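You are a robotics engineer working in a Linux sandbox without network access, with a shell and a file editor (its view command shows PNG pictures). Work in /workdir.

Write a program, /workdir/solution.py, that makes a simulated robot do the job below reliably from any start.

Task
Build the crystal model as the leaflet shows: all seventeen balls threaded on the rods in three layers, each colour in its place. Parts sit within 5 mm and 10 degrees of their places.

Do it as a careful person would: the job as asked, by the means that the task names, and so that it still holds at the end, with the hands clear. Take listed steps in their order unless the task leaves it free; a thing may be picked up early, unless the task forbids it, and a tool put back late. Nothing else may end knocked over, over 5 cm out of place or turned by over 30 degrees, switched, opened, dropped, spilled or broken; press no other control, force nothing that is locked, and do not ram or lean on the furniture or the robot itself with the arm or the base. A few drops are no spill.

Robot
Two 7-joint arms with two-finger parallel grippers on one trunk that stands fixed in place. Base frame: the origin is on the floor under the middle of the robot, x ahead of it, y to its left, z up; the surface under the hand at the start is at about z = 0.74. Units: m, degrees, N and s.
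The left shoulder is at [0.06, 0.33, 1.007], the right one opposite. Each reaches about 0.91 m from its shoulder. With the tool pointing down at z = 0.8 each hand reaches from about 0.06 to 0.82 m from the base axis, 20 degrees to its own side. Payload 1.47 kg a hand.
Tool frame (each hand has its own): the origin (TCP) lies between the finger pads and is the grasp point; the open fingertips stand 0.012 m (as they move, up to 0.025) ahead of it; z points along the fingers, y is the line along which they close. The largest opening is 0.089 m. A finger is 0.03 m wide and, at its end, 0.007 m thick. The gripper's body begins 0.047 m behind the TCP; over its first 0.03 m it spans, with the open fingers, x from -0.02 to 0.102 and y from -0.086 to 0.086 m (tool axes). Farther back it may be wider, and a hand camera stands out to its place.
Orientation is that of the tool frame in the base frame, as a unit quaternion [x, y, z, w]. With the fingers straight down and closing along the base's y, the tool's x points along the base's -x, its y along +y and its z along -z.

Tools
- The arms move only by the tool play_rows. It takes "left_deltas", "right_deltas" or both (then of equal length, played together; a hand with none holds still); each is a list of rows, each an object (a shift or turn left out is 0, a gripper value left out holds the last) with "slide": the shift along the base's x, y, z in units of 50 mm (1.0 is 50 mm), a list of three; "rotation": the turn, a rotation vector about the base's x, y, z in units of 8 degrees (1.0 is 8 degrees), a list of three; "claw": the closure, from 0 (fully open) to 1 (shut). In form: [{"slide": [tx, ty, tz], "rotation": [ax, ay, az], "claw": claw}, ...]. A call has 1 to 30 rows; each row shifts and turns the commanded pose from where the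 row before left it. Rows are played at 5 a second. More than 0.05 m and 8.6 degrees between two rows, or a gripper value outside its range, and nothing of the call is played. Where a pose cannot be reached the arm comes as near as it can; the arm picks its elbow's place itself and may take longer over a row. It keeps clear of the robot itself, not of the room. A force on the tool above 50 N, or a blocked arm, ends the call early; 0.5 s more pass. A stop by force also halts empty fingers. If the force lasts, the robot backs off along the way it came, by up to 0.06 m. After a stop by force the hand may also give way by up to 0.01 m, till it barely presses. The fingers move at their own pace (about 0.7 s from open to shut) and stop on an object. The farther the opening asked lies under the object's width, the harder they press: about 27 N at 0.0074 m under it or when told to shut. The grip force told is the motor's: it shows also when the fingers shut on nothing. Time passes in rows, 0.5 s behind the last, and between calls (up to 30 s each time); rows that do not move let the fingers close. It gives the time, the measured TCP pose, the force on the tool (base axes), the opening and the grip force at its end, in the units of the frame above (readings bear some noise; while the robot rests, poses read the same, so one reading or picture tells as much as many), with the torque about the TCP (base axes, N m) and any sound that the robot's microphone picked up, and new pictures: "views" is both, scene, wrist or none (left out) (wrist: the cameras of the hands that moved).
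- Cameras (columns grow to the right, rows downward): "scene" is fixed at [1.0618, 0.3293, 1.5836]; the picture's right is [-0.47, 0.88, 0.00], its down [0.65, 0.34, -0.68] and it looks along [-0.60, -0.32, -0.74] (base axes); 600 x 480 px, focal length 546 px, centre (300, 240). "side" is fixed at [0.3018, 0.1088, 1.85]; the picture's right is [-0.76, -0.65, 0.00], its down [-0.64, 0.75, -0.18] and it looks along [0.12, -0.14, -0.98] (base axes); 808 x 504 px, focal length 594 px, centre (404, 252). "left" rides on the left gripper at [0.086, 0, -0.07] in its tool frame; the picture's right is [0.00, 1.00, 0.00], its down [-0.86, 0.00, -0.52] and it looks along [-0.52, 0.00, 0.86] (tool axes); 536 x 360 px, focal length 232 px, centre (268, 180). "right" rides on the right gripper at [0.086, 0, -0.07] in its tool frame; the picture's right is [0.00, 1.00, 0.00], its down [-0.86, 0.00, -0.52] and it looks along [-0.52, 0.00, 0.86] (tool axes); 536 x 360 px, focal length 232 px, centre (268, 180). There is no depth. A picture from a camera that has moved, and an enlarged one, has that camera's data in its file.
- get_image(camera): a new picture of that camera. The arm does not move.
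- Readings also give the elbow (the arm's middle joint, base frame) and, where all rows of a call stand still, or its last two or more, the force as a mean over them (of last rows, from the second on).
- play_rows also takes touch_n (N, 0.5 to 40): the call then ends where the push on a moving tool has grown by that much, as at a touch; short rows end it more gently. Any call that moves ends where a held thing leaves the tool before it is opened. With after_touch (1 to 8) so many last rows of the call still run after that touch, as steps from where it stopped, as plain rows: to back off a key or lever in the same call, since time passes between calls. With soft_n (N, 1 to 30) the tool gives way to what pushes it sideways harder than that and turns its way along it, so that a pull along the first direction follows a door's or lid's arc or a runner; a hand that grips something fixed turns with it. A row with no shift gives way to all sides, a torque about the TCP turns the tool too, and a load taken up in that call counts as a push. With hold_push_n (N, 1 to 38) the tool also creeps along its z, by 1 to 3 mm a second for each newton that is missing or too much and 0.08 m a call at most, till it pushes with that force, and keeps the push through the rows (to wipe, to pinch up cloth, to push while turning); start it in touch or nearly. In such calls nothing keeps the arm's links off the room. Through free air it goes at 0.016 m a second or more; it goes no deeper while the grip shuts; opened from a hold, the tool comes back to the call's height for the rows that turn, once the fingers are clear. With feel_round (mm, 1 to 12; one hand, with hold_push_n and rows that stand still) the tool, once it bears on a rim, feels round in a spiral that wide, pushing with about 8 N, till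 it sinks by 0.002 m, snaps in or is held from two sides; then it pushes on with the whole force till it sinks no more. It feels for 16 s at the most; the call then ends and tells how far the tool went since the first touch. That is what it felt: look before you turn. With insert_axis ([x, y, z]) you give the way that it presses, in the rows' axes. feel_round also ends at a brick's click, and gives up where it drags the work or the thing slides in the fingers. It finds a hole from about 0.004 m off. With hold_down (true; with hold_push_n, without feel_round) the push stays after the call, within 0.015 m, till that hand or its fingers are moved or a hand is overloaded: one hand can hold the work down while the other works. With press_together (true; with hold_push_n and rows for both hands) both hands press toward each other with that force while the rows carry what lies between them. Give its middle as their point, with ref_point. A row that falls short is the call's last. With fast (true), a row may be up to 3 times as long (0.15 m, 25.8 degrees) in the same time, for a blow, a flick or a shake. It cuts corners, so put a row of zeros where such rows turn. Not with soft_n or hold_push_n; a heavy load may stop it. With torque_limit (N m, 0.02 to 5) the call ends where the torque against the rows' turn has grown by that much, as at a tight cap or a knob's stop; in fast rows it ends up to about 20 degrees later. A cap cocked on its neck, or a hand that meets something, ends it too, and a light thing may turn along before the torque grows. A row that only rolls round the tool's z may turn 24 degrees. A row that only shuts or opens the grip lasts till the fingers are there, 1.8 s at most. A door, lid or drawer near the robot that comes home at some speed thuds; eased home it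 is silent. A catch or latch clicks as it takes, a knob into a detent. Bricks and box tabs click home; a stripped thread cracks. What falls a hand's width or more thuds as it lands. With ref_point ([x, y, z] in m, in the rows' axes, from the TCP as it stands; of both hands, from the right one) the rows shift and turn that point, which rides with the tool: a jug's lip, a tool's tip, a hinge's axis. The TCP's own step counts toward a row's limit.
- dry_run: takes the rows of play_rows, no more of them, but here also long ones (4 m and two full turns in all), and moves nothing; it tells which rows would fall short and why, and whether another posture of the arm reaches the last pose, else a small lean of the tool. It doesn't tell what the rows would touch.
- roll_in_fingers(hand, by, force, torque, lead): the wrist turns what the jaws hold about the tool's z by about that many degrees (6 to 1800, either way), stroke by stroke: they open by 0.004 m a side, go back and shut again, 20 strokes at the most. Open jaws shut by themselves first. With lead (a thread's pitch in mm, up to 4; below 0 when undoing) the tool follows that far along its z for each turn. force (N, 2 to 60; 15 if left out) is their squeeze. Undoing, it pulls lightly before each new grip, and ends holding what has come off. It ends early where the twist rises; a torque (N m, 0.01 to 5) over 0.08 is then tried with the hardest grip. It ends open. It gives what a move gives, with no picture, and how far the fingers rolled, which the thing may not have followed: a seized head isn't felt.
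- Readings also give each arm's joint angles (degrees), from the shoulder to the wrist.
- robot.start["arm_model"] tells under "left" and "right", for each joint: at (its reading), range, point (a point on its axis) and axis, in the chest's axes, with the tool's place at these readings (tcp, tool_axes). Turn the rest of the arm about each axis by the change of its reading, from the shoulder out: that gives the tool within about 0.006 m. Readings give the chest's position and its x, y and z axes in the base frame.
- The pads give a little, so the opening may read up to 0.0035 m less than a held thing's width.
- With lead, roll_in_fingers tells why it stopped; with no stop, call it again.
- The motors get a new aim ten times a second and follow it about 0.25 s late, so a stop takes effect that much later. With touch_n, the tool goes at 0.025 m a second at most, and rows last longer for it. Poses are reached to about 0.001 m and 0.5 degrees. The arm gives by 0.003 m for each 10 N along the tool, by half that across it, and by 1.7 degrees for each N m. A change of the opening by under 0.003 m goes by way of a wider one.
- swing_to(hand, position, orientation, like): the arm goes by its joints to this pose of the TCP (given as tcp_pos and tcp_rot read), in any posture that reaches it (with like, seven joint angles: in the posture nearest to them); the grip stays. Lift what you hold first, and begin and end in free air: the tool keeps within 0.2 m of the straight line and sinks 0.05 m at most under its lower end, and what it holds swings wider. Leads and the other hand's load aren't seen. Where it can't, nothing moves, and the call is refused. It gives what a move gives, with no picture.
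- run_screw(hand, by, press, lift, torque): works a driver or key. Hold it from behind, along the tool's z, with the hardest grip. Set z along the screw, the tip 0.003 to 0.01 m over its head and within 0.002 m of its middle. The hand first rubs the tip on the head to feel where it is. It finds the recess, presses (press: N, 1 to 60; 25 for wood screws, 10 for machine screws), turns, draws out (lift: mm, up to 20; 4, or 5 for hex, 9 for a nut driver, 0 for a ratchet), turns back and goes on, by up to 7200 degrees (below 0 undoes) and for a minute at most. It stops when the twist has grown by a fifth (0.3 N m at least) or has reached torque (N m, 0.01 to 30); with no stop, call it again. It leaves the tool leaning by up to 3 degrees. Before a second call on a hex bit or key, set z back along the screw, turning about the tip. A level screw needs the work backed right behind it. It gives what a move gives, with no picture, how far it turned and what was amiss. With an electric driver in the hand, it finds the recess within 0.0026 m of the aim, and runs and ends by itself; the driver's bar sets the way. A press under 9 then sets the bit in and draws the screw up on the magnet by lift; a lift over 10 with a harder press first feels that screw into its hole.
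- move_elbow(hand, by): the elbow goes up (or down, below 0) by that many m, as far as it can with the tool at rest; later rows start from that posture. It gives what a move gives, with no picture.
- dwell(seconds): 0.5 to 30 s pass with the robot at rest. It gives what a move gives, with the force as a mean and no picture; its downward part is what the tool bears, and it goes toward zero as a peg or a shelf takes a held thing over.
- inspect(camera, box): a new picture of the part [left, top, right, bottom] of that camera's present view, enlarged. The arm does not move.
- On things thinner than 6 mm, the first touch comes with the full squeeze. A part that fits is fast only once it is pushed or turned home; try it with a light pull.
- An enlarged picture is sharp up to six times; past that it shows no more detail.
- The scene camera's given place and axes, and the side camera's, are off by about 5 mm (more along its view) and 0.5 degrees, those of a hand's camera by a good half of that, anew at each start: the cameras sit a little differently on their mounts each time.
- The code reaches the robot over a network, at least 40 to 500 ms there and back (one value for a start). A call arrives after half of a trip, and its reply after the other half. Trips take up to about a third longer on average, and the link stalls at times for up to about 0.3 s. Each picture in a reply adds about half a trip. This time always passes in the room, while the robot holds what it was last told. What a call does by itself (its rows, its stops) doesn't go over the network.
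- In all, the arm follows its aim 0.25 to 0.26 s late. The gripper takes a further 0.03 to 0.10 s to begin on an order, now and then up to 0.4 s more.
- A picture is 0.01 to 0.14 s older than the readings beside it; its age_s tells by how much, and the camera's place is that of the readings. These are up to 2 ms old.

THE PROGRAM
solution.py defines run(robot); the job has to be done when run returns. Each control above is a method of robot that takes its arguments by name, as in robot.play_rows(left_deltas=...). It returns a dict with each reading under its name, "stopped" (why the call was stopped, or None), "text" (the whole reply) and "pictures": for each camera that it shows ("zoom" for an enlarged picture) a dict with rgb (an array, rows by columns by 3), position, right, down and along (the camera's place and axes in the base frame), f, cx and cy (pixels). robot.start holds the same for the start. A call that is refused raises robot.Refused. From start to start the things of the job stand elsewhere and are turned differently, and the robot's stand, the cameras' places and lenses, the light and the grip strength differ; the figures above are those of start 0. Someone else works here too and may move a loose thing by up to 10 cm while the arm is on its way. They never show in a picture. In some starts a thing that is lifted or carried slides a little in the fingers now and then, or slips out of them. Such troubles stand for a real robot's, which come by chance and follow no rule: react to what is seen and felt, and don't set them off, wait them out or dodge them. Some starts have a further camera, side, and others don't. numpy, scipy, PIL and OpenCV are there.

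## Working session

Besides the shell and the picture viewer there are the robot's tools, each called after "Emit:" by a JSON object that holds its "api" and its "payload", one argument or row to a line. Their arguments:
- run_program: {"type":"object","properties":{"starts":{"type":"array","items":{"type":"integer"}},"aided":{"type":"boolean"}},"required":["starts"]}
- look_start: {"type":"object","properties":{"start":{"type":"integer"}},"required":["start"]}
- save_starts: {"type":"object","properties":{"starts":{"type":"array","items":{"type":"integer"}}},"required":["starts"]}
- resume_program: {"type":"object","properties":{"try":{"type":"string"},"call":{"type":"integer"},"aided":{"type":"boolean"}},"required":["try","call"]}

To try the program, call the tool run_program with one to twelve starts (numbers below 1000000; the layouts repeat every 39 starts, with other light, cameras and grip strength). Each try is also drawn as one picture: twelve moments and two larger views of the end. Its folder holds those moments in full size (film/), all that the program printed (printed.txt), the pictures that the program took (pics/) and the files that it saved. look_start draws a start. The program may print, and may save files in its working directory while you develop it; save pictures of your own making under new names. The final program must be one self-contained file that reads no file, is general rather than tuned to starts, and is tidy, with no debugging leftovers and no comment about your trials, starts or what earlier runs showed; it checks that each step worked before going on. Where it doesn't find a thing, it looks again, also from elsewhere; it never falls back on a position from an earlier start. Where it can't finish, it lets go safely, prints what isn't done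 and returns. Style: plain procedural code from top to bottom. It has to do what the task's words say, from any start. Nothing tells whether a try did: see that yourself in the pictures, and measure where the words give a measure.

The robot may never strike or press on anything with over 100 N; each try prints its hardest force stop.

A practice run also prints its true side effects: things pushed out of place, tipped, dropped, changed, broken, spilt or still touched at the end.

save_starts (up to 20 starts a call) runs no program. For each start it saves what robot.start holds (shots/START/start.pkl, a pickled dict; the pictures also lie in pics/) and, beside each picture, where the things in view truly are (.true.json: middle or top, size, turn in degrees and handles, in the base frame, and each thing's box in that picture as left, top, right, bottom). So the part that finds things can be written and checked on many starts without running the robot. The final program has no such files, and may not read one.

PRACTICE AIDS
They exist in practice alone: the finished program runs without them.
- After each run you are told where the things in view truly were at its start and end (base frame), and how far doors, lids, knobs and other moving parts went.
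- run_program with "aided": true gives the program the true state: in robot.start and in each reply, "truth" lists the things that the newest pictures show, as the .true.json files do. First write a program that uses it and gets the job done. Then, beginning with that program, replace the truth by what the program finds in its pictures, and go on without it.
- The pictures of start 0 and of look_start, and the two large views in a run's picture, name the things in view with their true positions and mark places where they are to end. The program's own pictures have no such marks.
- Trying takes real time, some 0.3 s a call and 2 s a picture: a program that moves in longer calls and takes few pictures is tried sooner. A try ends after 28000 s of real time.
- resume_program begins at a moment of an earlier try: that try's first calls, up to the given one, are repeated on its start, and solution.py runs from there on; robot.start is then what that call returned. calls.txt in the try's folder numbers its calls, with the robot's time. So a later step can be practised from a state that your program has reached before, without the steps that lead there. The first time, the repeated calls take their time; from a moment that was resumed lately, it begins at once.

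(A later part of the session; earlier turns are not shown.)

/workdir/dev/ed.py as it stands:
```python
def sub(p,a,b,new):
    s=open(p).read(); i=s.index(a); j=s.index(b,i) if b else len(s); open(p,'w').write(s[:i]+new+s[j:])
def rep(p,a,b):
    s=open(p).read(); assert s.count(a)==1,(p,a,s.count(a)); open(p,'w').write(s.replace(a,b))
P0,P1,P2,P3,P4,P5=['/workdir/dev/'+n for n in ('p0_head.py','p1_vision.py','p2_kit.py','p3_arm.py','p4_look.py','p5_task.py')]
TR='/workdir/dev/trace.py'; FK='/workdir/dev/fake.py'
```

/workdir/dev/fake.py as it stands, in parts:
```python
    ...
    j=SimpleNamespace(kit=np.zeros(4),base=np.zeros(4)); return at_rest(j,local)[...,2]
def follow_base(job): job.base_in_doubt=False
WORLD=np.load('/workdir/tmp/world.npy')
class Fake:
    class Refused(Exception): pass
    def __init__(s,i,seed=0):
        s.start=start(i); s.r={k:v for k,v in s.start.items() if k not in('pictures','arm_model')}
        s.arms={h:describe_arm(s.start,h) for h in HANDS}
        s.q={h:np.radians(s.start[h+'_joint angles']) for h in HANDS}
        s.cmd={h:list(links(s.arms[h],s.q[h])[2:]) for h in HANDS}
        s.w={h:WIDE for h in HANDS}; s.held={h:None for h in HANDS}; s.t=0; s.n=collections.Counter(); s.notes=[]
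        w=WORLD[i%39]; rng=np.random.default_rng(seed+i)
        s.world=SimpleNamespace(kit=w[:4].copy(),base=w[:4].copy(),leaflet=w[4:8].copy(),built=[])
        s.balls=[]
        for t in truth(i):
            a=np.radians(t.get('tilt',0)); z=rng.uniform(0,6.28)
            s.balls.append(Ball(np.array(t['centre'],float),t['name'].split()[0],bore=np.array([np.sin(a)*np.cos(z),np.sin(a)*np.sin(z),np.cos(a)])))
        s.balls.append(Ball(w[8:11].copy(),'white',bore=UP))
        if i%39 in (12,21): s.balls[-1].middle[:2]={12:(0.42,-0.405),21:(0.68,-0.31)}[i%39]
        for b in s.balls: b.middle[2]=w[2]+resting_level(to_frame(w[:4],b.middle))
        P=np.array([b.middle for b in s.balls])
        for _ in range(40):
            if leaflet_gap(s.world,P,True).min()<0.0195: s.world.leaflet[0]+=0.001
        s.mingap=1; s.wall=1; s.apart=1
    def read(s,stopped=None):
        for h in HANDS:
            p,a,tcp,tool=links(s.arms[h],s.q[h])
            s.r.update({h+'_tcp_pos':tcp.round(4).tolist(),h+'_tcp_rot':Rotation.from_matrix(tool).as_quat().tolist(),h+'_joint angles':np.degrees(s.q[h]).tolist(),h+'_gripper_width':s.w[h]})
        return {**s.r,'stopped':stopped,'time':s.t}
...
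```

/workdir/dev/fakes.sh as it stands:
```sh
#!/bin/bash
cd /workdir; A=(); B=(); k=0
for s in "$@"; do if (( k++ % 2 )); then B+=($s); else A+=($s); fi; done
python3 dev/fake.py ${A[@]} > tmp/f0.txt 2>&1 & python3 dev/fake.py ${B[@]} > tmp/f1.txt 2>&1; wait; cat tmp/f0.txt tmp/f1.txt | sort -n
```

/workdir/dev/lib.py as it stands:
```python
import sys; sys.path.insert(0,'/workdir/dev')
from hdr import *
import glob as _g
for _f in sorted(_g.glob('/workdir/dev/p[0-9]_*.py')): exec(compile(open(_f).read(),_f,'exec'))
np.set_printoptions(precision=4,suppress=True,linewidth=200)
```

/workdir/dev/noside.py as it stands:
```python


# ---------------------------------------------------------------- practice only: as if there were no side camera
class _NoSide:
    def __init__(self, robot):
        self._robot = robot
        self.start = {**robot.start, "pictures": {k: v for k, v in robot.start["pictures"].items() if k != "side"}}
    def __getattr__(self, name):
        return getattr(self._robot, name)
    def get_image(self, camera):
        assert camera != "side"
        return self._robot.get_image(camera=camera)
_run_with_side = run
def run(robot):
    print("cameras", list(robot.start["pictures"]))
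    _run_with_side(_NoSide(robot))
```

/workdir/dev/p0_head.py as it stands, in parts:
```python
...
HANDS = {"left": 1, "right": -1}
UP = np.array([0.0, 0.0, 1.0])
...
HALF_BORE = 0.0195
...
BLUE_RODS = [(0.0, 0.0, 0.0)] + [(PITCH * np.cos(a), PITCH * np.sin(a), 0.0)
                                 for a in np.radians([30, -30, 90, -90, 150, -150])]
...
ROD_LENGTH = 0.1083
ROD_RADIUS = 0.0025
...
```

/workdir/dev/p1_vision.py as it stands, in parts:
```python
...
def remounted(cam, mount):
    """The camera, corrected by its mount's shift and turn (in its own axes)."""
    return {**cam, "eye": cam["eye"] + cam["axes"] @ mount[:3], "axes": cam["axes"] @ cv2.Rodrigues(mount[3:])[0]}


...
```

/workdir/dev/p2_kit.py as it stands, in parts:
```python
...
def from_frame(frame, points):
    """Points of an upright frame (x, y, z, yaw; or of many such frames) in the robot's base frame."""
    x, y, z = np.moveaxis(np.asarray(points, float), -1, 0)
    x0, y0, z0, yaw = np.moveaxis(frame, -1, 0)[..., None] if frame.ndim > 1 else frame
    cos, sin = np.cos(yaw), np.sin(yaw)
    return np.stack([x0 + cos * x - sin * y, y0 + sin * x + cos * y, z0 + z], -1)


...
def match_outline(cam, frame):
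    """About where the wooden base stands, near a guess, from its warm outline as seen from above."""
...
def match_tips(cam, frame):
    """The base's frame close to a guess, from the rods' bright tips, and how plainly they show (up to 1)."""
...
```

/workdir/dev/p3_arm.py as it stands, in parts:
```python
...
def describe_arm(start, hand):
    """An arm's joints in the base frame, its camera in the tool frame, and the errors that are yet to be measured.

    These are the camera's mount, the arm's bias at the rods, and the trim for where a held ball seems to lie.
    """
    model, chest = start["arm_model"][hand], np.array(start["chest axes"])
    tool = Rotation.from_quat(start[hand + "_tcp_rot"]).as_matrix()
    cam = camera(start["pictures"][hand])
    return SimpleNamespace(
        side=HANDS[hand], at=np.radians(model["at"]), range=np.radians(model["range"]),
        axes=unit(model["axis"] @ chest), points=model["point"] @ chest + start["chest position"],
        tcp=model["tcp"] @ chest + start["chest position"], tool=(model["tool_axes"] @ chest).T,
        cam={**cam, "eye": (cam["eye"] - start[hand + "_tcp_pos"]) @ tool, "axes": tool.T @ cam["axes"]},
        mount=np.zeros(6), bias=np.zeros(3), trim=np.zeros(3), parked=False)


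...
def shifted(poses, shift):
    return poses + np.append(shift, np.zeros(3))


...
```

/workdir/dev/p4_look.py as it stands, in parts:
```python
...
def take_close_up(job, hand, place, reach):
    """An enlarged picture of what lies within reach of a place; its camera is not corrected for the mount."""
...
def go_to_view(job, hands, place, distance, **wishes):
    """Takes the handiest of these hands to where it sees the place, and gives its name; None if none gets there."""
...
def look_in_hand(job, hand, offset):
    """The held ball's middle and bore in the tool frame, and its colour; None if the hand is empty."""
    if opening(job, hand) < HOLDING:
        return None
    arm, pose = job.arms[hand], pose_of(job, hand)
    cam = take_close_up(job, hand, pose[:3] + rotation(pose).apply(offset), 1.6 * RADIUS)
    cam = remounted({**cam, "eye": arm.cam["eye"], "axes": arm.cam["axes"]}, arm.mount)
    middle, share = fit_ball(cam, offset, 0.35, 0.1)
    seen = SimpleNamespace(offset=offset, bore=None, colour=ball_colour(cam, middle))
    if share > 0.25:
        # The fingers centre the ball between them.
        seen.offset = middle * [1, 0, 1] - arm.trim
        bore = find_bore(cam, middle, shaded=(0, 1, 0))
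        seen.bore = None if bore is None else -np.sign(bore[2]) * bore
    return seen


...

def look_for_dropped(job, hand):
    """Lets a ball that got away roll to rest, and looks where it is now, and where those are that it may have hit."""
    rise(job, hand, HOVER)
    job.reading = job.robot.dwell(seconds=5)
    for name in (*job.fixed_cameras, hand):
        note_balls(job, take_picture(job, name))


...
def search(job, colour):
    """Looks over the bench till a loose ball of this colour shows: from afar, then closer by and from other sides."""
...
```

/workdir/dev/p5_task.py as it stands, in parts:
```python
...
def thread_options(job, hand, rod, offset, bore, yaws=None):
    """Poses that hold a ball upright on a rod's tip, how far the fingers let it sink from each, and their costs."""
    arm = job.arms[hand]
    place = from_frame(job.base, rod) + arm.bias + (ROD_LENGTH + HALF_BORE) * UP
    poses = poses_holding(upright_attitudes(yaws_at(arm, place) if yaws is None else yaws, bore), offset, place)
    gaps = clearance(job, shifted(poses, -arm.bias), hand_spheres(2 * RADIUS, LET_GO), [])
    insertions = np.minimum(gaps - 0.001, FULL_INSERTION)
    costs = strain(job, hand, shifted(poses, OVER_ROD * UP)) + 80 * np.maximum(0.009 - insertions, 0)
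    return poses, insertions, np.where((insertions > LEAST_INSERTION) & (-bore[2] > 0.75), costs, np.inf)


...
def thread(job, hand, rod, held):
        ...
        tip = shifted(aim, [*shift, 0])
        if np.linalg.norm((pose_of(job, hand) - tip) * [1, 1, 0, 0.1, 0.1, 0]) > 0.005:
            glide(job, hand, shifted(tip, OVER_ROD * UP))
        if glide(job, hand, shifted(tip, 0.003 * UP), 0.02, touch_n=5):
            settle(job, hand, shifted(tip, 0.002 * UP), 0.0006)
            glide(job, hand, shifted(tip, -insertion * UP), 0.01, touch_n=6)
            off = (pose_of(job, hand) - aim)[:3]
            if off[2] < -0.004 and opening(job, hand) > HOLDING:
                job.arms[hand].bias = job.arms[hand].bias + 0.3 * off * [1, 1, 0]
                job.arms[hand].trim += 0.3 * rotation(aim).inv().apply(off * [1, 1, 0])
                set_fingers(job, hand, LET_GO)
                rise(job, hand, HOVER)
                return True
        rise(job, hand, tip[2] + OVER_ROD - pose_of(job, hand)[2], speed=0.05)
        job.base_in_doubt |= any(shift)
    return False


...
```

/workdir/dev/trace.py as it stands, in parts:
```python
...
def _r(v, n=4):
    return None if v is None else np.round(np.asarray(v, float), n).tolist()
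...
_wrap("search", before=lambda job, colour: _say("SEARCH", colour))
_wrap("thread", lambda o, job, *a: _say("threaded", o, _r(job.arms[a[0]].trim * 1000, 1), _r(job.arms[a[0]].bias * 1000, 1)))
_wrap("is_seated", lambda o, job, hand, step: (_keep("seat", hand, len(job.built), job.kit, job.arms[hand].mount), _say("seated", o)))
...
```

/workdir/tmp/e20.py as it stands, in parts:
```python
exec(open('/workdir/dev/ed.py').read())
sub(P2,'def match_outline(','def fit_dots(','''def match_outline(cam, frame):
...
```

Emit:
{"api": "run_program", "payload": {
  "starts": [490493,319009,698793]
}}

```text
start 490493: the program ran to its end; ended at 769 s after 528 calls; force stops 0; side effects: none; picture: runs/020_start490493/film.png
truly, at the start (base frame, m): blue ball middle [0.725, -0.199, 0.76], turned 71.0 degrees; blue ball middle [0.398, 0.271, 0.759], turned 84.0 degrees; blue ball middle [0.442, 0.051, 0.759], turned 33.0 degrees; blue ball middle [0.407, 0.371, 0.759], turned -108.0 degrees; blue ball middle [0.483, 0.251, 0.767], turned -107.0 degrees; blue ball middle [0.491, -0.287, 0.767], turned 96.0 degrees; blue ball middle [0.699, 0.131, 0.767], turned 51.0 degrees; orange ball middle [0.336, -0.158, 0.759], turned -18.0 degrees; orange ball middle [0.69, 0.291, 0.767], turned -23.0 degrees; orange ball middle [0.532, 0.378, 0.759], turned 79.0 degrees; blue ball middle [0.605, -0.18, 0.767], turned 73.0 degrees; blue ball middle [0.687, 0.058, 0.767], turned 98.0 degrees; blue ball middle [0.64, -0.275, 0.767], turned -152.0 degrees; blue ball middle [0.335, 0.149, 0.759], turned -15.0 degrees; blue ball middle [0.686, -0.014, 0.767], turned -86.0 degrees; blue ball middle [0.618, 0.224, 0.767], turned -61.0 degrees
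truly, at the end (base frame, m): blue ball middle [0.587, 0.019, 0.846], turned 55.0 degrees; blue ball middle [0.586, -0.022, 0.846], turned 32.0 degrees; blue ball middle [0.622, -0.001, 0.783], turned 33.0 degrees; blue ball middle [0.552, 0.041, 0.846], turned -93.0 degrees; blue ball middle [0.551, -0.001, 0.783], turned -144.0 degrees; blue ball middle [0.587, 0.061, 0.846], turned 100.0 degrees; blue ball middle [0.587, 0.061, 0.783], turned 25.0 degrees; orange ball middle [0.563, 0.02, 0.815], turned 175.0 degrees; orange ball middle [0.599, 0.04, 0.815], turned -10.0 degrees; orange ball middle [0.599, -0.001, 0.815], turned 100.0 degrees; blue ball middle [0.552, 0.041, 0.783], turned 150.0 degrees; blue ball middle [0.623, 0.039, 0.783], turned 99.0 degrees; blue ball middle [0.622, -0.001, 0.846], turned -169.0 degrees; blue ball middle [0.623, 0.039, 0.846], turned 35.0 degrees; blue ball middle [0.587, 0.02, 0.783], turned -78.0 degrees; blue ball middle [0.586, -0.022, 0.783], turned -58.0 degrees
cameras ['scene', 'right', 'left', 'side']
All 17 balls were seen in their places.
{'=== step': 23, 'threaded True': 17, 'threaded False': 2, 'put down': 2, 'look False': 2, 'SEARCH': 0, 'left the tool': 2, 'STOP': 18, 'FAILED': 2, 'seated False': 0, 'DROPPED': 2, 'OUTLINE': 12} t 769.0

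start 319009: the program ran to its end; ended at 734 s after 537 calls; force stops 0; side effects: none; picture: runs/020_start319009/film.png
truly, at the start (base frame, m): blue ball middle [0.503, -0.161, 0.767], turned -172.0 degrees; blue ball middle [0.417, 0.079, 0.759], turned -139.0 degrees; blue ball middle [0.646, -0.154, 0.767], turned -150.0 degrees; blue ball middle [0.721, 0.13, 0.759], turned -83.0 degrees; blue ball middle [0.477, 0.297, 0.767], turned 28.0 degrees; blue ball middle [0.648, -0.228, 0.767], turned 108.0 degrees; blue ball middle [0.72, 0.513, 0.76], turned -3.0 degrees; orange ball middle [0.673, -0.373, 0.759], turned 101.0 degrees; orange ball middle [0.603, 0.276, 0.767], turned -52.0 degrees; orange ball middle [0.805, 0.313, 0.759], turned 65.0 degrees; blue ball middle [0.468, -0.278, 0.767], turned 126.0 degrees; blue ball middle [0.366, -0.125, 0.759], turned -43.0 degrees; blue ball middle [0.67, -0.296, 0.767], turned -62.0 degrees; blue ball middle [0.422, 0.217, 0.759], turned -117.0 degrees; blue ball middle [0.754, -0.055, 0.76], turned 123.0 degrees; blue ball middle [0.691, 0.023, 0.767], turned -172.0 degrees
truly, at the end (base frame, m): blue ball middle [0.55, 0.04, 0.783], turned -169.0 degrees; blue ball middle [0.621, 0.039, 0.783], turned -130.0 degrees; blue ball middle [0.621, -0.002, 0.783], turned -142.0 degrees; blue ball middle [0.586, 0.06, 0.783], turned -93.0 degrees; blue ball middle [0.586, 0.019, 0.846], turned -4.0 degrees; blue ball middle [0.55, -0.001, 0.783], turned -143.0 degrees; blue ball middle [0.622, 0.039, 0.846], turned -77.0 degrees; orange ball middle [0.598, 0.04, 0.815], turned 97.0 degrees; orange ball middle [0.598, -0.002, 0.815], turned -30.0 degrees; orange ball middle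 [0.562, 0.019, 0.815], turned 17.0 degrees; blue ball middle [0.585, -0.022, 0.847], turned 145.0 degrees; blue ball middle [0.621, -0.002, 0.846], turned -81.0 degrees; blue ball middle [0.55, 0.04, 0.846], turned -108.0 degrees; blue ball middle [0.585, -0.022, 0.783], turned -121.0 degrees; blue ball middle [0.586, 0.06, 0.846], turned 130.0 degrees; blue ball middle [0.586, 0.019, 0.783], turned -179.0 degrees
cameras ['scene', 'right', 'left', 'side']
All 17 balls were seen in their places.
{'=== step': 19, 'threaded True': 17, 'threaded False': 2, 'put down': 1, 'look False': 0, 'SEARCH': 0, 'left the tool': 1, 'STOP': 21, 'FAILED': 1, 'seated False': 0, 'DROPPED': 1, 'OUTLINE': 11} t 734.3

start 698793: the program ran to its end; ended at 691 s after 461 calls; force stops 0; side effects: none; picture: runs/020_start698793/film.png
truly, at the start (base frame, m): blue ball middle [0.526, -0.053, 0.767], turned -23.0 degrees; blue ball middle [0.429, 0.216, 0.759], turned 20.0 degrees; blue ball middle [0.655, -0.065, 0.767], turned -90.0 degrees; blue ball middle [0.687, 0.232, 0.767], turned -127.0 degrees; blue ball middle [0.778, 0.341, 0.759], turned -180.0 degrees; blue ball middle [0.461, -0.234, 0.767], turned 125.0 degrees; blue ball middle [0.43, 0.06, 0.759], turned -88.0 degrees; orange ball middle [0.643, -0.117, 0.767], turned 2.0 degrees; orange ball middle [0.651, 0.381, 0.767], turned 98.0 degrees; orange ball middle [0.387, 0.293, 0.759], turned 96.0 degrees; blue ball middle [0.408, -0.111, 0.759], turned -140.0 degrees; blue ball middle [0.696, -0.228, 0.767], turned -38.0 degrees; blue ball middle [0.742, 0.004, 0.759], turned 48.0 degrees; blue ball middle [0.563, 0.252, 0.767], turned 149.0 degrees; blue ball middle [0.376, -0.015,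 0.759], turned -120.0 degrees; blue ball middle [0.562, 0.481, 0.759], turned -62.0 degrees
truly, at the end (base frame, m): blue ball middle [0.585, 0.069, 0.783], turned -21.0 degrees; blue ball middle [0.585, 0.069, 0.846], turned 25.0 degrees; blue ball middle [0.621, 0.09, 0.783], turned -45.0 degrees; blue ball middle [0.55, 0.049, 0.783], turned -166.0 degrees; blue ball middle [0.621, 0.089, 0.846], turned -172.0 degrees; blue ball middle [0.586, 0.11, 0.846], turned 169.0 degrees; blue ball middle [0.621, 0.049, 0.783], turned -78.0 degrees; orange ball middle [0.597, 0.09, 0.815], turned 7.0 degrees; orange ball middle [0.562, 0.069, 0.815], turned 92.0 degrees; orange ball middle [0.597, 0.049, 0.815], turned 102.0 degrees; blue ball middle [0.585, 0.028, 0.846], turned -81.0 degrees; blue ball middle [0.55, 0.09, 0.847], turned 29.0 degrees; blue ball middle [0.586, 0.11, 0.783], turned 121.0 degrees; blue ball middle [0.585, 0.028, 0.783], turned 139.0 degrees; blue ball middle [0.55, 0.09, 0.783], turned -59.0 degrees; blue ball middle [0.621, 0.048, 0.846], turned -10.0 degrees
cameras ['scene', 'right', 'left', 'side']
All 17 balls were seen in their places.
{'=== step': 18, 'threaded True': 17, 'threaded False': 1, 'put down': 1, 'look False': 0, 'SEARCH': 0, 'left the tool': 0, 'STOP': 16, 'FAILED': 1, 'seated False': 0, 'DROPPED': 0, 'OUTLINE': 11} t 691.3
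```

```bash
cd /workdir; for r in runs/020_*; do echo $r; grep "OUTLINE\|PUSHED\|not possible\|STOP\|measure only\|threaded False\|DROPPED" $r/log.txt | cut -c1-170; done; grep "threaded True" runs/020_start490493/log.txt | cut -c1-100
```

```text
runs/020_start319009
  60.2 p14 measure only 0
  63.8 p15   OUTLINE [0.0, -1.0] tips [-0.4, 1.4] 0.11 0.57 eye [0.06, -0.01, 0.32]
 116.8 p25 measure only 2
 118.8 p26   OUTLINE [0.0, -1.0] tips [-0.6, 1.6] -0.0 0.69 eye [0.06, -0.01, 0.32]
 166.1 p35     STOP left stopped in row 7 (left hand): TOUCH at [0.5813, 0.0606, 0.9038, -4.0, -12.0, 173.0] aim [0.5811, 0.0617, 0.8956, -4.0, -12.0, 173.0] F [0.9, 0.6,
 188.8 p37 PUSHED 0.006
 188.8 p37 measure only 4
 190.7 p38   OUTLINE [-1.0, 0.0] tips [-0.4, 2.0] 0.11 0.73 eye [0.0, -0.06, 0.32]
 239.4 p48 measure only 6
 241.4 p49   OUTLINE [0.0, -1.0] tips [0.2, 0.2] -0.11 0.87 eye [0.04, -0.04, 0.33]
 293.1 p59 measure only 8
 295.1 p60   OUTLINE [0.0, 0.0] tips [-0.2, 0.8] -0.0 0.84 eye [0.04, 0.05, 0.33]
 345.7 p70 measure only 10
 347.7 p71   OUTLINE [0.0, -1.0] tips [-0.6, 1.0] 0.23 0.72 eye [0.03, -0.05, 0.32]
 393.1 p81     STOP left stopped in row 17 (left hand): the held thing left the tool; the commanded pose is now the measured one at [0.6437, 0.1497, 0.8965, -19.0, 15.0, 
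 393.1 p81 threaded False [0.2, 0.5, 0.1] [-0.2, 0.0, 0.4]
 393.1 p81 DROPPED left [0.6437, 0.1497, 0.8965, -19.0, 15.0, 65.0]
 442.9 p90     STOP left stopped in row 12 (left hand): TOUCH at [0.4821, 0.0566, 0.7816, 0.0, -11.0, 90.0] aim [0.5056, 0.0552, 0.7816, 0.0, -11.0, 90.0] F [-0.7, 0.4, -
 446.0 p90 PUSHED 0.025
 446.0 p90 measure only 12
 447.9 p91   OUTLINE [5.0, -2.0] tips [5.6, 0.2] -0.57 0.76 eye [-0.0, -0.06, 0.32]
 475.8 p95     STOP right stopped in row 7 (right hand): TOUCH at [0.6157, 0.0005, 0.9004, -1.0, 0.0, 181.0] aim [0.6164, -0.0001, 0.8925, -1.0, -0.0, 181.0] F [-1.3, -0.
 481.6 p96     STOP right stopped in row 6 (right hand): TOUCH at [0.6163, 0.0, 0.9006, -1.0, -0.0, 180.0] aim [0.6163, -0.0001, 0.8925, -1.0, -0.0, 181.0] F [-0.8, 0.0, 
 489.0 p97     STOP right stopped in row 5 (right hand): TOUCH at [0.6179, -0.0011, 0.9006, -1.0, 0.0, 180.0] aim [0.6179, -0.0001, 0.8925, -1.0, -0.0, 181.0] F [0.0, 0.2
 494.9 p98     STOP right stopped in row 6 (right hand): TOUCH at [0.6151, 0.0014, 0.8998, -1.0, 0.0, 180.0] aim [0.6152, 0.0007, 0.8925, -1.0, 0.0, 181.0] F [-0.3, 0.3, 
 501.6 p99     STOP right stopped in row 7 (right hand): TOUCH at [0.6162, -0.0009, 0.9005, -1.0, 0.0, 181.0] aim [0.6167, -0.0016, 0.8924, -1.0, 0.0, 181.0] F [-0.3, -0.
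 507.2 p100     STOP right stopped in row 5 (right hand): TOUCH at [0.6167, 0.0018, 0.9005, -1.0, 0.0, 181.0] aim [0.6168, 0.0013, 0.8925, -1.0, 0.0, 181.0] F [-0.8, -0.1
 513.1 p101     STOP right stopped in row 7 (right hand): TOUCH at [0.6159, -0.0003, 0.8992, -1.0, 0.0, 181.0] aim [0.6152, -0.001, 0.8925, -1.0, 0.0, 181.0] F [-1.4, 0.3
 521.6 p102     STOP right stopped in row 6 (right hand): TOUCH at [0.6177, 0.0007, 0.8993, -5.0, -2.0, 180.0] aim [0.6181, 0.0005, 0.8921, -5.0, -2.0, 181.0] F [0.1, -0.
 529.4 p103     STOP right stopped in row 6 (right hand): TOUCH at [0.6136, 0.0011, 0.8983, -5.0, -1.0, 181.0] aim [0.613, 0.0016, 0.8921, -5.0, -1.0, 181.0] F [-0.7, 0.4
 535.4 p104     STOP right stopped in row 6 (right hand): TOUCH at [0.6174, -0.0013, 0.899, -5.0, -2.0, 181.0] aim [0.6173, -0.0017, 0.8922, -5.0, -1.0, 181.0] F [0.7, 0.
 543.3 p105     STOP right stopped in row 6 (right hand): TOUCH at [0.6156, 0.0033, 0.8988, -5.0, -1.0, 181.0] aim [0.6149, 0.0032, 0.8921, -5.0, -1.0, 181.0] F [-1.8, 0.
 549.0 p106     STOP right stopped in row 6 (right hand): TOUCH at [0.6147, -0.0025, 0.8988, -5.0, -1.0, 181.0] aim [0.6148, -0.0023, 0.8921, -5.0, -2.0, 181.0] F [0.5, -
 556.8 p107     STOP right stopped in row 6 (right hand): TOUCH at [0.6173, 0.0029, 0.8993, -5.0, -3.0, 181.0] aim [0.6171, 0.0027, 0.8921, -5.0, -3.0, 181.0] F [0.5, 0.9
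 563.0 p108     STOP right stopped in row 7 (right hand): TOUCH at [0.6131, -0.0011, 0.8985, -5.0, -3.0, 180.0] aim [0.6127, -0.0008, 0.8921, -5.0, -3.0, 181.0] F [-0.2, 
 564.2 p108 threaded False [-0.2, -0.1, -0.0] [0.0, -0.2, -0.4]
 573.1 p108     STOP right stopped in row 12 (right hand): TOUCH at [0.4105, 0.0193, 0.7677, -0.0, -0.0, 185.0] aim [0.4102, 0.0203, 0.7646, 0.0, 0.0, 185.0] F [-0.4, 0.1
 577.9 p109   OUTLINE [7.0, -2.0] tips [6.0, -0.8] -0.46 0.8 eye [0.06, 0.0, 0.33]
 627.7 p119 measure only 14
 629.6 p120   OUTLINE [6.0, -1.6] tips [5.8, -0.6] -0.46 0.87 eye [0.06, 0.0, 0.33]
 676.3 p129     STOP right stopped in row 7 (right hand): TOUCH at [0.5524, 0.0399, 0.9014, -0.0, 1.0, 157.0] aim [0.5519, 0.0402, 0.895, -0.0, 1.0, 157.0] F [0.4, 0.2, 0
 682.1 p130     STOP right stopped in row 6 (right hand): TOUCH at [0.5525, 0.0404, 0.9016, -0.0, 1.0, 157.0] aim [0.5519, 0.0402, 0.895, -0.0, 1.0, 157.0] F [-1.4, -2.8,
 688.9 p131     STOP right stopped in row 7 (right hand): TOUCH at [0.5542, 0.04, 0.9027, 0.0, 0.0, 157.0] aim [0.5534, 0.0402, 0.895, -0.0, 1.0, 157.0] F [-0.6, 0.0, -1.
 700.1 p133 measure only 16
 702.1 p134   OUTLINE [6.0, -2.6] tips [6.0, -1.2] -0.8 0.94 eye [0.06, -0.03, 0.33]
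 705.5 p135   OUTLINE [7.0, -2.6] tips [6.2, -1.2] -0.92 0.94 eye [0.05, -0.03, 0.33]
runs/020_start490493
  54.9 p14 measure only 0
  58.7 p15   OUTLINE [0.0, -1.0] tips [-0.8, 0.8] 0.57 0.65 eye [0.06, -0.01, 0.33]
 103.0 p25 measure only 2
 105.1 p26   OUTLINE [0.0, -1.0] tips [-0.8, 0.6] 0.11 0.75 eye [0.06, 0.0, 0.33]
 166.0 p36 PUSHED 0.006
 166.0 p36 measure only 4
 167.9 p37   OUTLINE [-1.0, -1.0] tips [-0.4, 0.6] -0.0 0.8 eye [-0.0, -0.06, 0.33]
 184.4 p40     STOP left stopped in row 10 (left hand): the held thing left the tool; the commanded pose is now the measured one at [0.5923, 0.0613, 0.9301, -1.0, 1.0, 91
 184.4 p40 threaded False [0.4, -0.0, 0.0] [-0.3, -0.3, 0.5]
 184.4 p40 DROPPED left [0.5923, 0.0613, 0.9301, -1.0, 1.0, 91.0]
 202.5 p44   OUTLINE [1.0, -1.0] tips [0.2, 1.0] 0.11 0.82 eye [0.06, -0.02, 0.33]
 233.7 p49     STOP right stopped in row 12 (right hand): TOUCH at [0.4175, 0.0164, 0.7706, 9.0, 5.0, 155.0] aim [0.4172, 0.0157, 0.7672, 9.0, 4.0, 155.0] F [0.3, 0.2, 1.
 283.5 p58     STOP right stopped in row 7 (right hand): TOUCH at [0.5446, 0.042, 0.8975, 1.0, -0.0, 297.0] aim [0.5438, 0.0422, 0.8916, 1.0, -0.0, 297.0] F [0.5, -1.1, -
 291.4 p60 measure only 6
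 293.5 p61   OUTLINE [-0.3, 0.8] tips [-0.3, 1.4] 0.11 0.87 eye [-0.02, 0.06, 0.33]
 346.2 p71 measure only 8
 348.3 p72   OUTLINE [-0.3, -1.2] tips [-0.5, 0.8] -0.11 0.87 eye [0.04, -0.04, 0.33]
 389.8 p79 DROPPED right [0.338, -0.1559, 0.8245, 0.0, 0.0, 262.0]
 390.8 p79     STOP right stopped in row 2 (right hand): the held thing left the tool; the commanded pose is now the measured one at [0.3381, -0.1563, 0.8258, 0.0, 0.0, 2
 421.2 p86 measure only 10
 423.2 p87   OUTLINE [0.7, 0.8] tips [0.1, 1.4] 0.11 0.86 eye [0.02, 0.06, 0.33]
 437.5 p90 threaded False [-0.4, -0.2, -0.1] [0.3, -0.3, -0.5]
 448.0 p90     STOP right stopped in row 10 (right hand): TOUCH at [0.4077, 0.0222, 0.772, -12.0, -25.0, 165.0] aim [0.4072, 0.0227, 0.7685, -12.0, -25.0, 165.0] F [0.0, 
 508.1 p100     STOP left stopped in row 10 (left hand): TOUCH at [0.482, 0.0556, 0.7804, -0.0, -11.0, 90.0] aim [0.5052, 0.0559, 0.7816, 0.0, -11.0, 90.0] F [-0.5, 0.5, 
 511.5 p100 PUSHED 0.025
 511.5 p100 measure only 12
 513.5 p101   OUTLINE [5.7, -1.2] tips [6.7, 0.2] -0.92 0.84 eye [-0.0, -0.06, 0.33]
 539.0 p105     STOP right stopped in row 7 (right hand): TOUCH at [0.6174, 0.002, 0.9004, -2.0, -0.0, 181.0] aim [0.618, 0.0006, 0.8925, -2.0, 0.0, 181.0] F [0.1, 1.1, 0
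 547.6 p106     STOP right stopped in row 5 (right hand): TOUCH at [0.6177, -0.0001, 0.9008, -2.0, -0.0, 181.0] aim [0.618, 0.0006, 0.8925, -2.0, -0.0, 181.0] F [-0.5, -0
 553.5 p107     STOP right stopped in row 7 (right hand): TOUCH at [0.6204, 0.0009, 0.9014, -2.0, -0.0, 181.0] aim [0.6195, 0.0006, 0.8925, -2.0, -0.0, 181.0] F [-0.6, -0
 560.6 p108     STOP right stopped in row 6 (right hand): TOUCH at [0.6164, 0.0013, 0.9003, -2.0, -1.0, 181.0] aim [0.6165, 0.0015, 0.8925, -2.0, -1.0, 181.0] F [-1.4, 0.
 568.4 p109     STOP right stopped in row 6 (right hand): TOUCH at [0.6177, 0.0001, 0.901, -2.0, -1.0, 181.0] aim [0.6184, -0.0008, 0.8925, -2.0, -0.0, 181.0] F [0.0, -0.
 577.1 p110     STOP right stopped in row 6 (right hand): TOUCH at [0.6189, 0.0033, 0.901, -2.0, -1.0, 181.0] aim [0.6183, 0.0021, 0.8925, -2.0, -1.0, 181.0] F [0.6, 0.2,
 585.9 p111     STOP right stopped in row 6 (right hand): TOUCH at [0.6162, -0.0001, 0.9003, -2.0, -1.0, 181.0] aim [0.6166, -0.0002, 0.8926, -2.0, -1.0, 181.0] F [-1.5, 
 602.1 p116   OUTLINE [6.7, -0.2] tips [7.1, 0.6] -0.92 0.91 eye [-0.03, 0.06, 0.33]
 625.5 p120     STOP right stopped in row 6 (right hand): TOUCH at [0.5891, 0.0644, 0.9007, -0.0, 1.0, 287.0] aim [0.588, 0.0647, 0.8923, -0.0, 2.0, 287.0] F [0.2, 0.6, -
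 635.4 p121     STOP right stopped in row 6 (right hand): TOUCH at [0.5871, 0.0648, 0.9006, 2.0, 2.0, 286.0] aim [0.588, 0.0642, 0.8929, 2.0, 2.0, 287.0] F [1.0, 0.3, 0.6
 644.1 p122     STOP right stopped in row 5 (right hand): TOUCH at [0.5899, 0.064, 0.9017, 5.0, 3.0, 287.0] aim [0.5897, 0.0637, 0.8933, 5.0, 3.0, 287.0] F [-0.9, -0.2, 0
 651.7 p123     STOP right stopped in row 5 (right hand): TOUCH at [0.5868, 0.0652, 0.901, 5.0, 3.0, 287.0] aim [0.587, 0.0646, 0.8933, 5.0, 3.0, 287.0] F [-0.6, 0.1, -1.
 661.2 p125 measure only 14
 663.0 p126   OUTLINE [7.0, 0.5] tips [7.0, 0.9] -1.03 0.92 eye [-0.02, 0.06, 0.33]
 666.3 p127   OUTLINE [7.0, 0.5] tips [7.2, 0.5] -1.03 0.92 eye [-0.02, 0.06, 0.33]
 691.8 p131     STOP left stopped in row 6 (left hand): TOUCH at [0.5851, -0.0203, 0.9005, -0.0, 1.0, 66.0] aim [0.5848, -0.0191, 0.893, 0.0, 2.0, 66.0] F [2.4, -2.0, 1.4
 729.3 p138 measure only 16
 731.5 p139   OUTLINE [6.2, -1.7] tips [6.4, -0.1] -1.26 0.93 eye [0.03, -0.05, 0.33]
runs/020_start698793
  61.7 p14 measure only 0
  65.8 p15   OUTLINE [1.0, -1.0] tips [0.4, 0.6] 0.23 0.65 eye [0.05, -0.03, 0.32]
 120.2 p27 measure only 2
 122.2 p28   OUTLINE [1.0, -1.0] tips [0.6, 0.8] -0.0 0.68 eye [0.04, -0.04, 0.32]
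 164.8 p38 threaded False [-0.3, -0.0, -0.0] [0.3, 0.1, 0.2]
 177.2 p38     STOP left stopped in row 11 (left hand): TOUCH at [0.3659, 0.1312, 0.7717, -23.0, 16.0, 65.0] aim [0.3654, 0.1306, 0.7679, -23.0, 16.0, 65.0] F [0.4, 0.4, 
 217.7 p43 PUSHED 0.006
 217.7 p43 measure only 4
 219.7 p44   OUTLINE [0.0, -1.0] tips [0.8, 0.8] 0.34 0.8 eye [0.0, -0.06, 0.32]
 268.4 p54 measure only 6
 270.6 p55   OUTLINE [1.0, -1.0] tips [0.6, 0.8] 0.23 0.85 eye [0.03, -0.05, 0.32]
 318.8 p65 measure only 8
 321.0 p66   OUTLINE [1.0, -1.0] tips [0.6, 0.8] -0.0 0.83 eye [0.03, -0.05, 0.32]
 374.2 p78 measure only 10
 376.4 p79   OUTLINE [1.0, -1.0] tips [0.6, 0.8] 0.11 0.8 eye [0.03, -0.05, 0.32]
 444.1 p89     STOP left stopped in row 11 (left hand): TOUCH at [0.4824, 0.105, 0.7809, 0.0, -11.0, 90.0] aim [0.5044, 0.1051, 0.7809, 0.0, -11.0, 90.0] F [-0.2, -0.2, 0
 447.3 p89 PUSHED 0.025
 447.3 p89 measure only 12
 450.5 p90   OUTLINE [6.0, -2.0] tips [6.0, -0.4] -0.57 0.85 eye [-0.0, -0.06, 0.32]
 478.0 p94     STOP left stopped in row 6 (left hand): TOUCH at [0.6162, 0.0492, 0.901, 1.0, -1.0, 173.0] aim [0.6167, 0.0495, 0.8928, 1.0, -0.0, 173.0] F [0.0, -0.3, 0.3
 484.1 p95     STOP left stopped in row 5 (left hand): TOUCH at [0.6167, 0.0489, 0.9011, 1.0, 0.0, 173.0] aim [0.6168, 0.0494, 0.8927, 1.0, 0.0, 173.0] F [-0.2, 0.4, 0.2]
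 489.6 p96     STOP left stopped in row 6 (left hand): TOUCH at [0.6188, 0.0493, 0.9008, 1.0, -0.0, 173.0] aim [0.6182, 0.0494, 0.8927, 1.0, -0.0, 173.0] F [0.2, -0.8, -0
 495.0 p97     STOP left stopped in row 6 (left hand): TOUCH at [0.6153, 0.0498, 0.9005, 1.0, 1.0, 173.0] aim [0.6157, 0.0503, 0.8927, 1.0, 1.0, 173.0] F [0.6, 0.0, 0.7] 
 500.4 p98     STOP left stopped in row 6 (left hand): TOUCH at [0.6183, 0.0473, 0.9008, 1.0, 0.0, 173.0] aim [0.6173, 0.048, 0.8927, 1.0, 0.0, 173.0] F [-0.7, -0.3, 0.7]
 505.9 p99     STOP left stopped in row 7 (left hand): TOUCH at [0.6171, 0.0505, 0.9009, 1.0, -0.0, 173.0] aim [0.6173, 0.0509, 0.8927, 1.0, 0.0, 173.0] F [-0.6, 0.8, 0.4
 512.2 p100     STOP left stopped in row 6 (left hand): TOUCH at [0.6155, 0.0468, 0.9006, 0.0, 0.0, 173.0] aim [0.6156, 0.0486, 0.8927, 1.0, 0.0, 173.0] F [-1.8, -0.4, 0.
 523.9 p103   OUTLINE [6.0, -1.0] tips [6.2, -0.4] -0.23 0.83 eye [0.05, -0.0, 0.33]
 549.6 p107     STOP right stopped in row 7 (right hand): TOUCH at [0.5808, 0.1118, 0.9032, -2.0, -12.0, 160.0] aim [0.5809, 0.1117, 0.8931, -2.0, -12.0, 160.0] F [1.0, -
 556.1 p108     STOP right stopped in row 6 (right hand): TOUCH at [0.5795, 0.1128, 0.9026, -2.0, -12.0, 160.0] aim [0.5808, 0.1117, 0.8931, -2.0, -12.0, 160.0] F [0.0, -
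 561.7 p109     STOP right stopped in row 7 (right hand): TOUCH at [0.583, 0.1132, 0.9033, -2.0, -12.0, 160.0] aim [0.5824, 0.1117, 0.8931, -2.0, -12.0, 160.0] F [-0.3, 1
 570.9 p110     STOP right stopped in row 6 (right hand): TOUCH at [0.5801, 0.1132, 0.903, -2.0, -12.0, 160.0] aim [0.5797, 0.1126, 0.8931, -2.0, -12.0, 160.0] F [-0.9, 0
 576.0 p111     STOP right stopped in row 5 (right hand): TOUCH at [0.5815, 0.11, 0.9032, -3.0, -12.0, 160.0] aim [0.5813, 0.1103, 0.8931, -2.0, -12.0, 160.0] F [-0.5, 0.
 581.5 p112     STOP right stopped in row 6 (right hand): TOUCH at [0.5816, 0.114, 0.9034, -2.0, -12.0, 160.0] aim [0.5812, 0.1131, 0.8931, -2.0, -12.0, 160.0] F [-0.1, -
 588.8 p113     STOP right stopped in row 6 (right hand): TOUCH at [0.58, 0.1116, 0.9031, -2.0, -12.0, 160.0] aim [0.5797, 0.1108, 0.8931, -2.0, -12.0, 160.0] F [-0.1, -0
 601.9 p115 measure only 14
 603.9 p116   OUTLINE [5.1, -1.8] tips [5.3, -0.4] -0.57 0.9 eye [0.06, -0.02, 0.32]
 607.6 p117   OUTLINE [5.1, -1.8] tips [4.9, -0.4] -0.46 0.9 eye [0.06, -0.02, 0.32]
 659.1 p127 measure only 16
 661.5 p128   OUTLINE [4.3, -0.2] tips [4.9, -0.4] -0.46 0.94 eye [-0.01, 0.06, 0.32]
  81.7 p19 threaded True [0.1, -0.0, 0.0] [-0.4, -0.2, 0.5]
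 103.0 p24 threaded True [0.1, -0.0, 0.0] [-0.3, -0.2, 0.5]
 131.9 p30 threaded True [0.2, -0.2, 0.0] [-0.2, -0.0, 0.5]
 153.4 p35 threaded True [0.4, -0.0, 0.0] [-0.3, -0.3, 0.5]
 263.1 p53 threaded True [-0.1, -0.3, -0.1] [0.2, 0.1, -0.5]
 291.4 p59 threaded True [-0.2, -0.2, -0.1] [0.3, -0.0, -0.5]
 321.7 p65 threaded True [0.5, -0.1, 0.0] [-0.3, -0.5, 0.5]
 346.2 p70 threaded True [0.8, -0.3, 0.0] [-0.0, -0.5, 0.5]
 372.7 p76 threaded True [0.9, -0.0, 0.0] [-0.1, -0.8, 0.5]
 421.2 p85 threaded True [-0.4, -0.2, -0.1] [0.3, -0.3, -0.5]
 471.8 p94 threaded True [-0.2, -0.0, 0.0] [0.5, -0.5, -0.5]
 497.2 p99 threaded True [0.8, 0.0, 0.0] [-0.2, -0.9, 0.5]
 593.6 p112 threaded True [1.4, 0.5, 0.1] [2.1, -0.9, -0.5]
 661.2 p124 threaded True [0.6, 0.0, -0.0] [2.0, -1.8, -0.5]
 702.5 p132 threaded True [1.1, -0.5, 0.0] [0.2, -1.3, 0.5]
 729.3 p137 threaded True [1.4, -0.4, 0.1] [0.2, -1.7, 0.5]
 765.5 p144 threaded True [0.5, 0.0, -0.0] [1.9, -1.9, -0.5]
```

```bash
cd /workdir; cat > tmp/e21.py <<'E'
exec(open('/workdir/dev/ed.py').read())
sub(P4,'def follow_base(','def look_for_dropped(','''def follow_base(job):
    """Looks from above whether the wooden base has slid, and follows it; if it has slid far, looks once more."""
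    job.base_in_doubt = False
    for turn in (None, 0.0, 1.2, -1.2):
        hand = go_to_view(job, HANDS, job.base[:3], 0.33, turn=turn, steepness=0.96)
        if hand is None:
            continue
        cam = remounted(take_close_up(job, hand, job.base[:3], 0.19), job.arms[hand].mount)
        frame, score = match_tips(cam, match_outline(cam, job.base))
        if score < 0.4:
            continue
        frame[:2] -= job.arms[hand].bias[:2]
        slid = np.linalg.norm(from_frame(frame, BLUE_RODS) - from_frame(job.base, BLUE_RODS), axis=1).max()
        if slid > ROD_RADIUS:
            job.base = frame
            for arm in job.arms.values():
                arm.aim_trim, arm.grip_trim = np.zeros(3), np.zeros(3)
        if slid < 0.01:
            return


''')
rep(P3,'''    These are the camera's mount, the arm's bias at the rods, and the trim for where a held ball seems to lie.
''','''    These are the camera's mount and the arm's bias at the rods, then the trims that threading teaches: for the aim at
    a rod, and for where a held ball seems to lie.
''')
rep(P3,"bias=np.zeros(3), trim=np.zeros(3), parked=False)","bias=np.zeros(3), aim_trim=np.zeros(3), grip_trim=np.zeros(3), parked=False)")
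rep(P4,"- arm.trim","- arm.grip_trim")
rep(P5,'''    place = from_frame(job.base, rod) + arm.bias + (ROD_LENGTH + HALF_BORE) * UP
''','''    error = arm.bias + arm.aim_trim
    place = from_frame(job.base, rod) + error + (ROD_LENGTH + HALF_BORE) * UP
''')
rep(P5,"shifted(poses, -arm.bias)","shifted(poses, -error)")
rep(P5,'''                job.arms[hand].bias = job.arms[hand].bias + 0.3 * off * [1, 1, 0]
                job.arms[hand].trim += 0.3''','''                job.arms[hand].aim_trim += 0.3 * off * [1, 1, 0]
                job.arms[hand].grip_trim += 0.3''')
rep(TR,"_r(job.arms[a[0]].trim * 1000, 1), _r(job.arms[a[0]].bias * 1000, 1)","_r(job.arms[a[0]].grip_trim * 1000, 1), _r(job.arms[a[0]].aim_trim * 1000, 1)")
E
python3 tmp/e21.py; grep -n "trim" dev/p[0-9]*.py dev/fake.py; dev/fakes.sh 2 5
python3 - <<'E'
import glob,re,collections
C=collections.Counter(); drops=collections.Counter()
for f in sorted(glob.glob('/workdir/runs/01[3-7]_*/log.txt')):
    n=0
    for l in open(f):
        if 'STOP' in l and 'TOUCH' in l and float(re.search(r' at \[(.*?)\]',l)[1].split(',')[2])>0.87: n+=1
        if 'threaded' in l: C[(n,'True' in l)]+=1; n=0
        if 'left the tool' in l: drops[f.split('/')[-2]]+=1
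print(sorted(C.items())); print(drops, len(glob.glob('/workdir/runs/01[3-7]_*/log.txt')))
E
```

```text
dev/p3_arm.py:8:    These are the camera's mount and the arm's bias at the rods, then the trims that threading teaches: for the aim at
dev/p3_arm.py:19:        mount=np.zeros(6), bias=np.zeros(3), aim_trim=np.zeros(3), grip_trim=np.zeros(3), parked=False)
dev/p4_look.py:169:        seen.offset = middle * [1, 0, 1] - arm.grip_trim
dev/p4_look.py:229:                arm.aim_trim, arm.grip_trim = np.zeros(3), np.zeros(3)
dev/p5_task.py:20:    error = arm.bias + arm.aim_trim
dev/p5_task.py:184:    A ball that meets the rod's tip is tried again a little aside. Where it went on trims the hand's aim for the next.
dev/p5_task.py:210:                job.arms[hand].aim_trim += 0.3 * off * [1, 1, 0]
dev/p5_task.py:211:                job.arms[hand].grip_trim += 0.3 * rotation(aim).inv().apply(off * [1, 1, 0])
All 17 balls were seen in their places.
All 17 balls were seen in their places.
2 built 17 t 581 cpu 22 grips 19 looks 20 sw 6 d8 4 gap -0.0023 wall 0.060 apart 0.25 [70. 55.] short 0
5 built 17 t 618 cpu 24 grips 20 looks 21 sw 12 d8 7 gap -0.0016 wall 0.045 apart 0.28 [66. 67.] short 0
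[((0, False), 48), ((0, True), 600), ((1, True), 38), ((2, True), 1), ((3, True), 6)]
Counter({'016_start833253': 4, '016_start951838': 3, '014_start1016': 2, '016_start330333': 2, '013_start221': 1, '014_start230': 1, '016_start40963': 1, '017_start833253': 1}) 38
```

```bash
cd /workdir; cat dev/p[0-9]_*.py dev/trace.py dev/noside.py dev/letgo.py > solution.py; python3 -c "import ast; ast.parse(open('/workdir/solution.py').read())"; grep -c aim_trim solution.py; wc -l solution.py
```

```text
5
1547 solution.py
```

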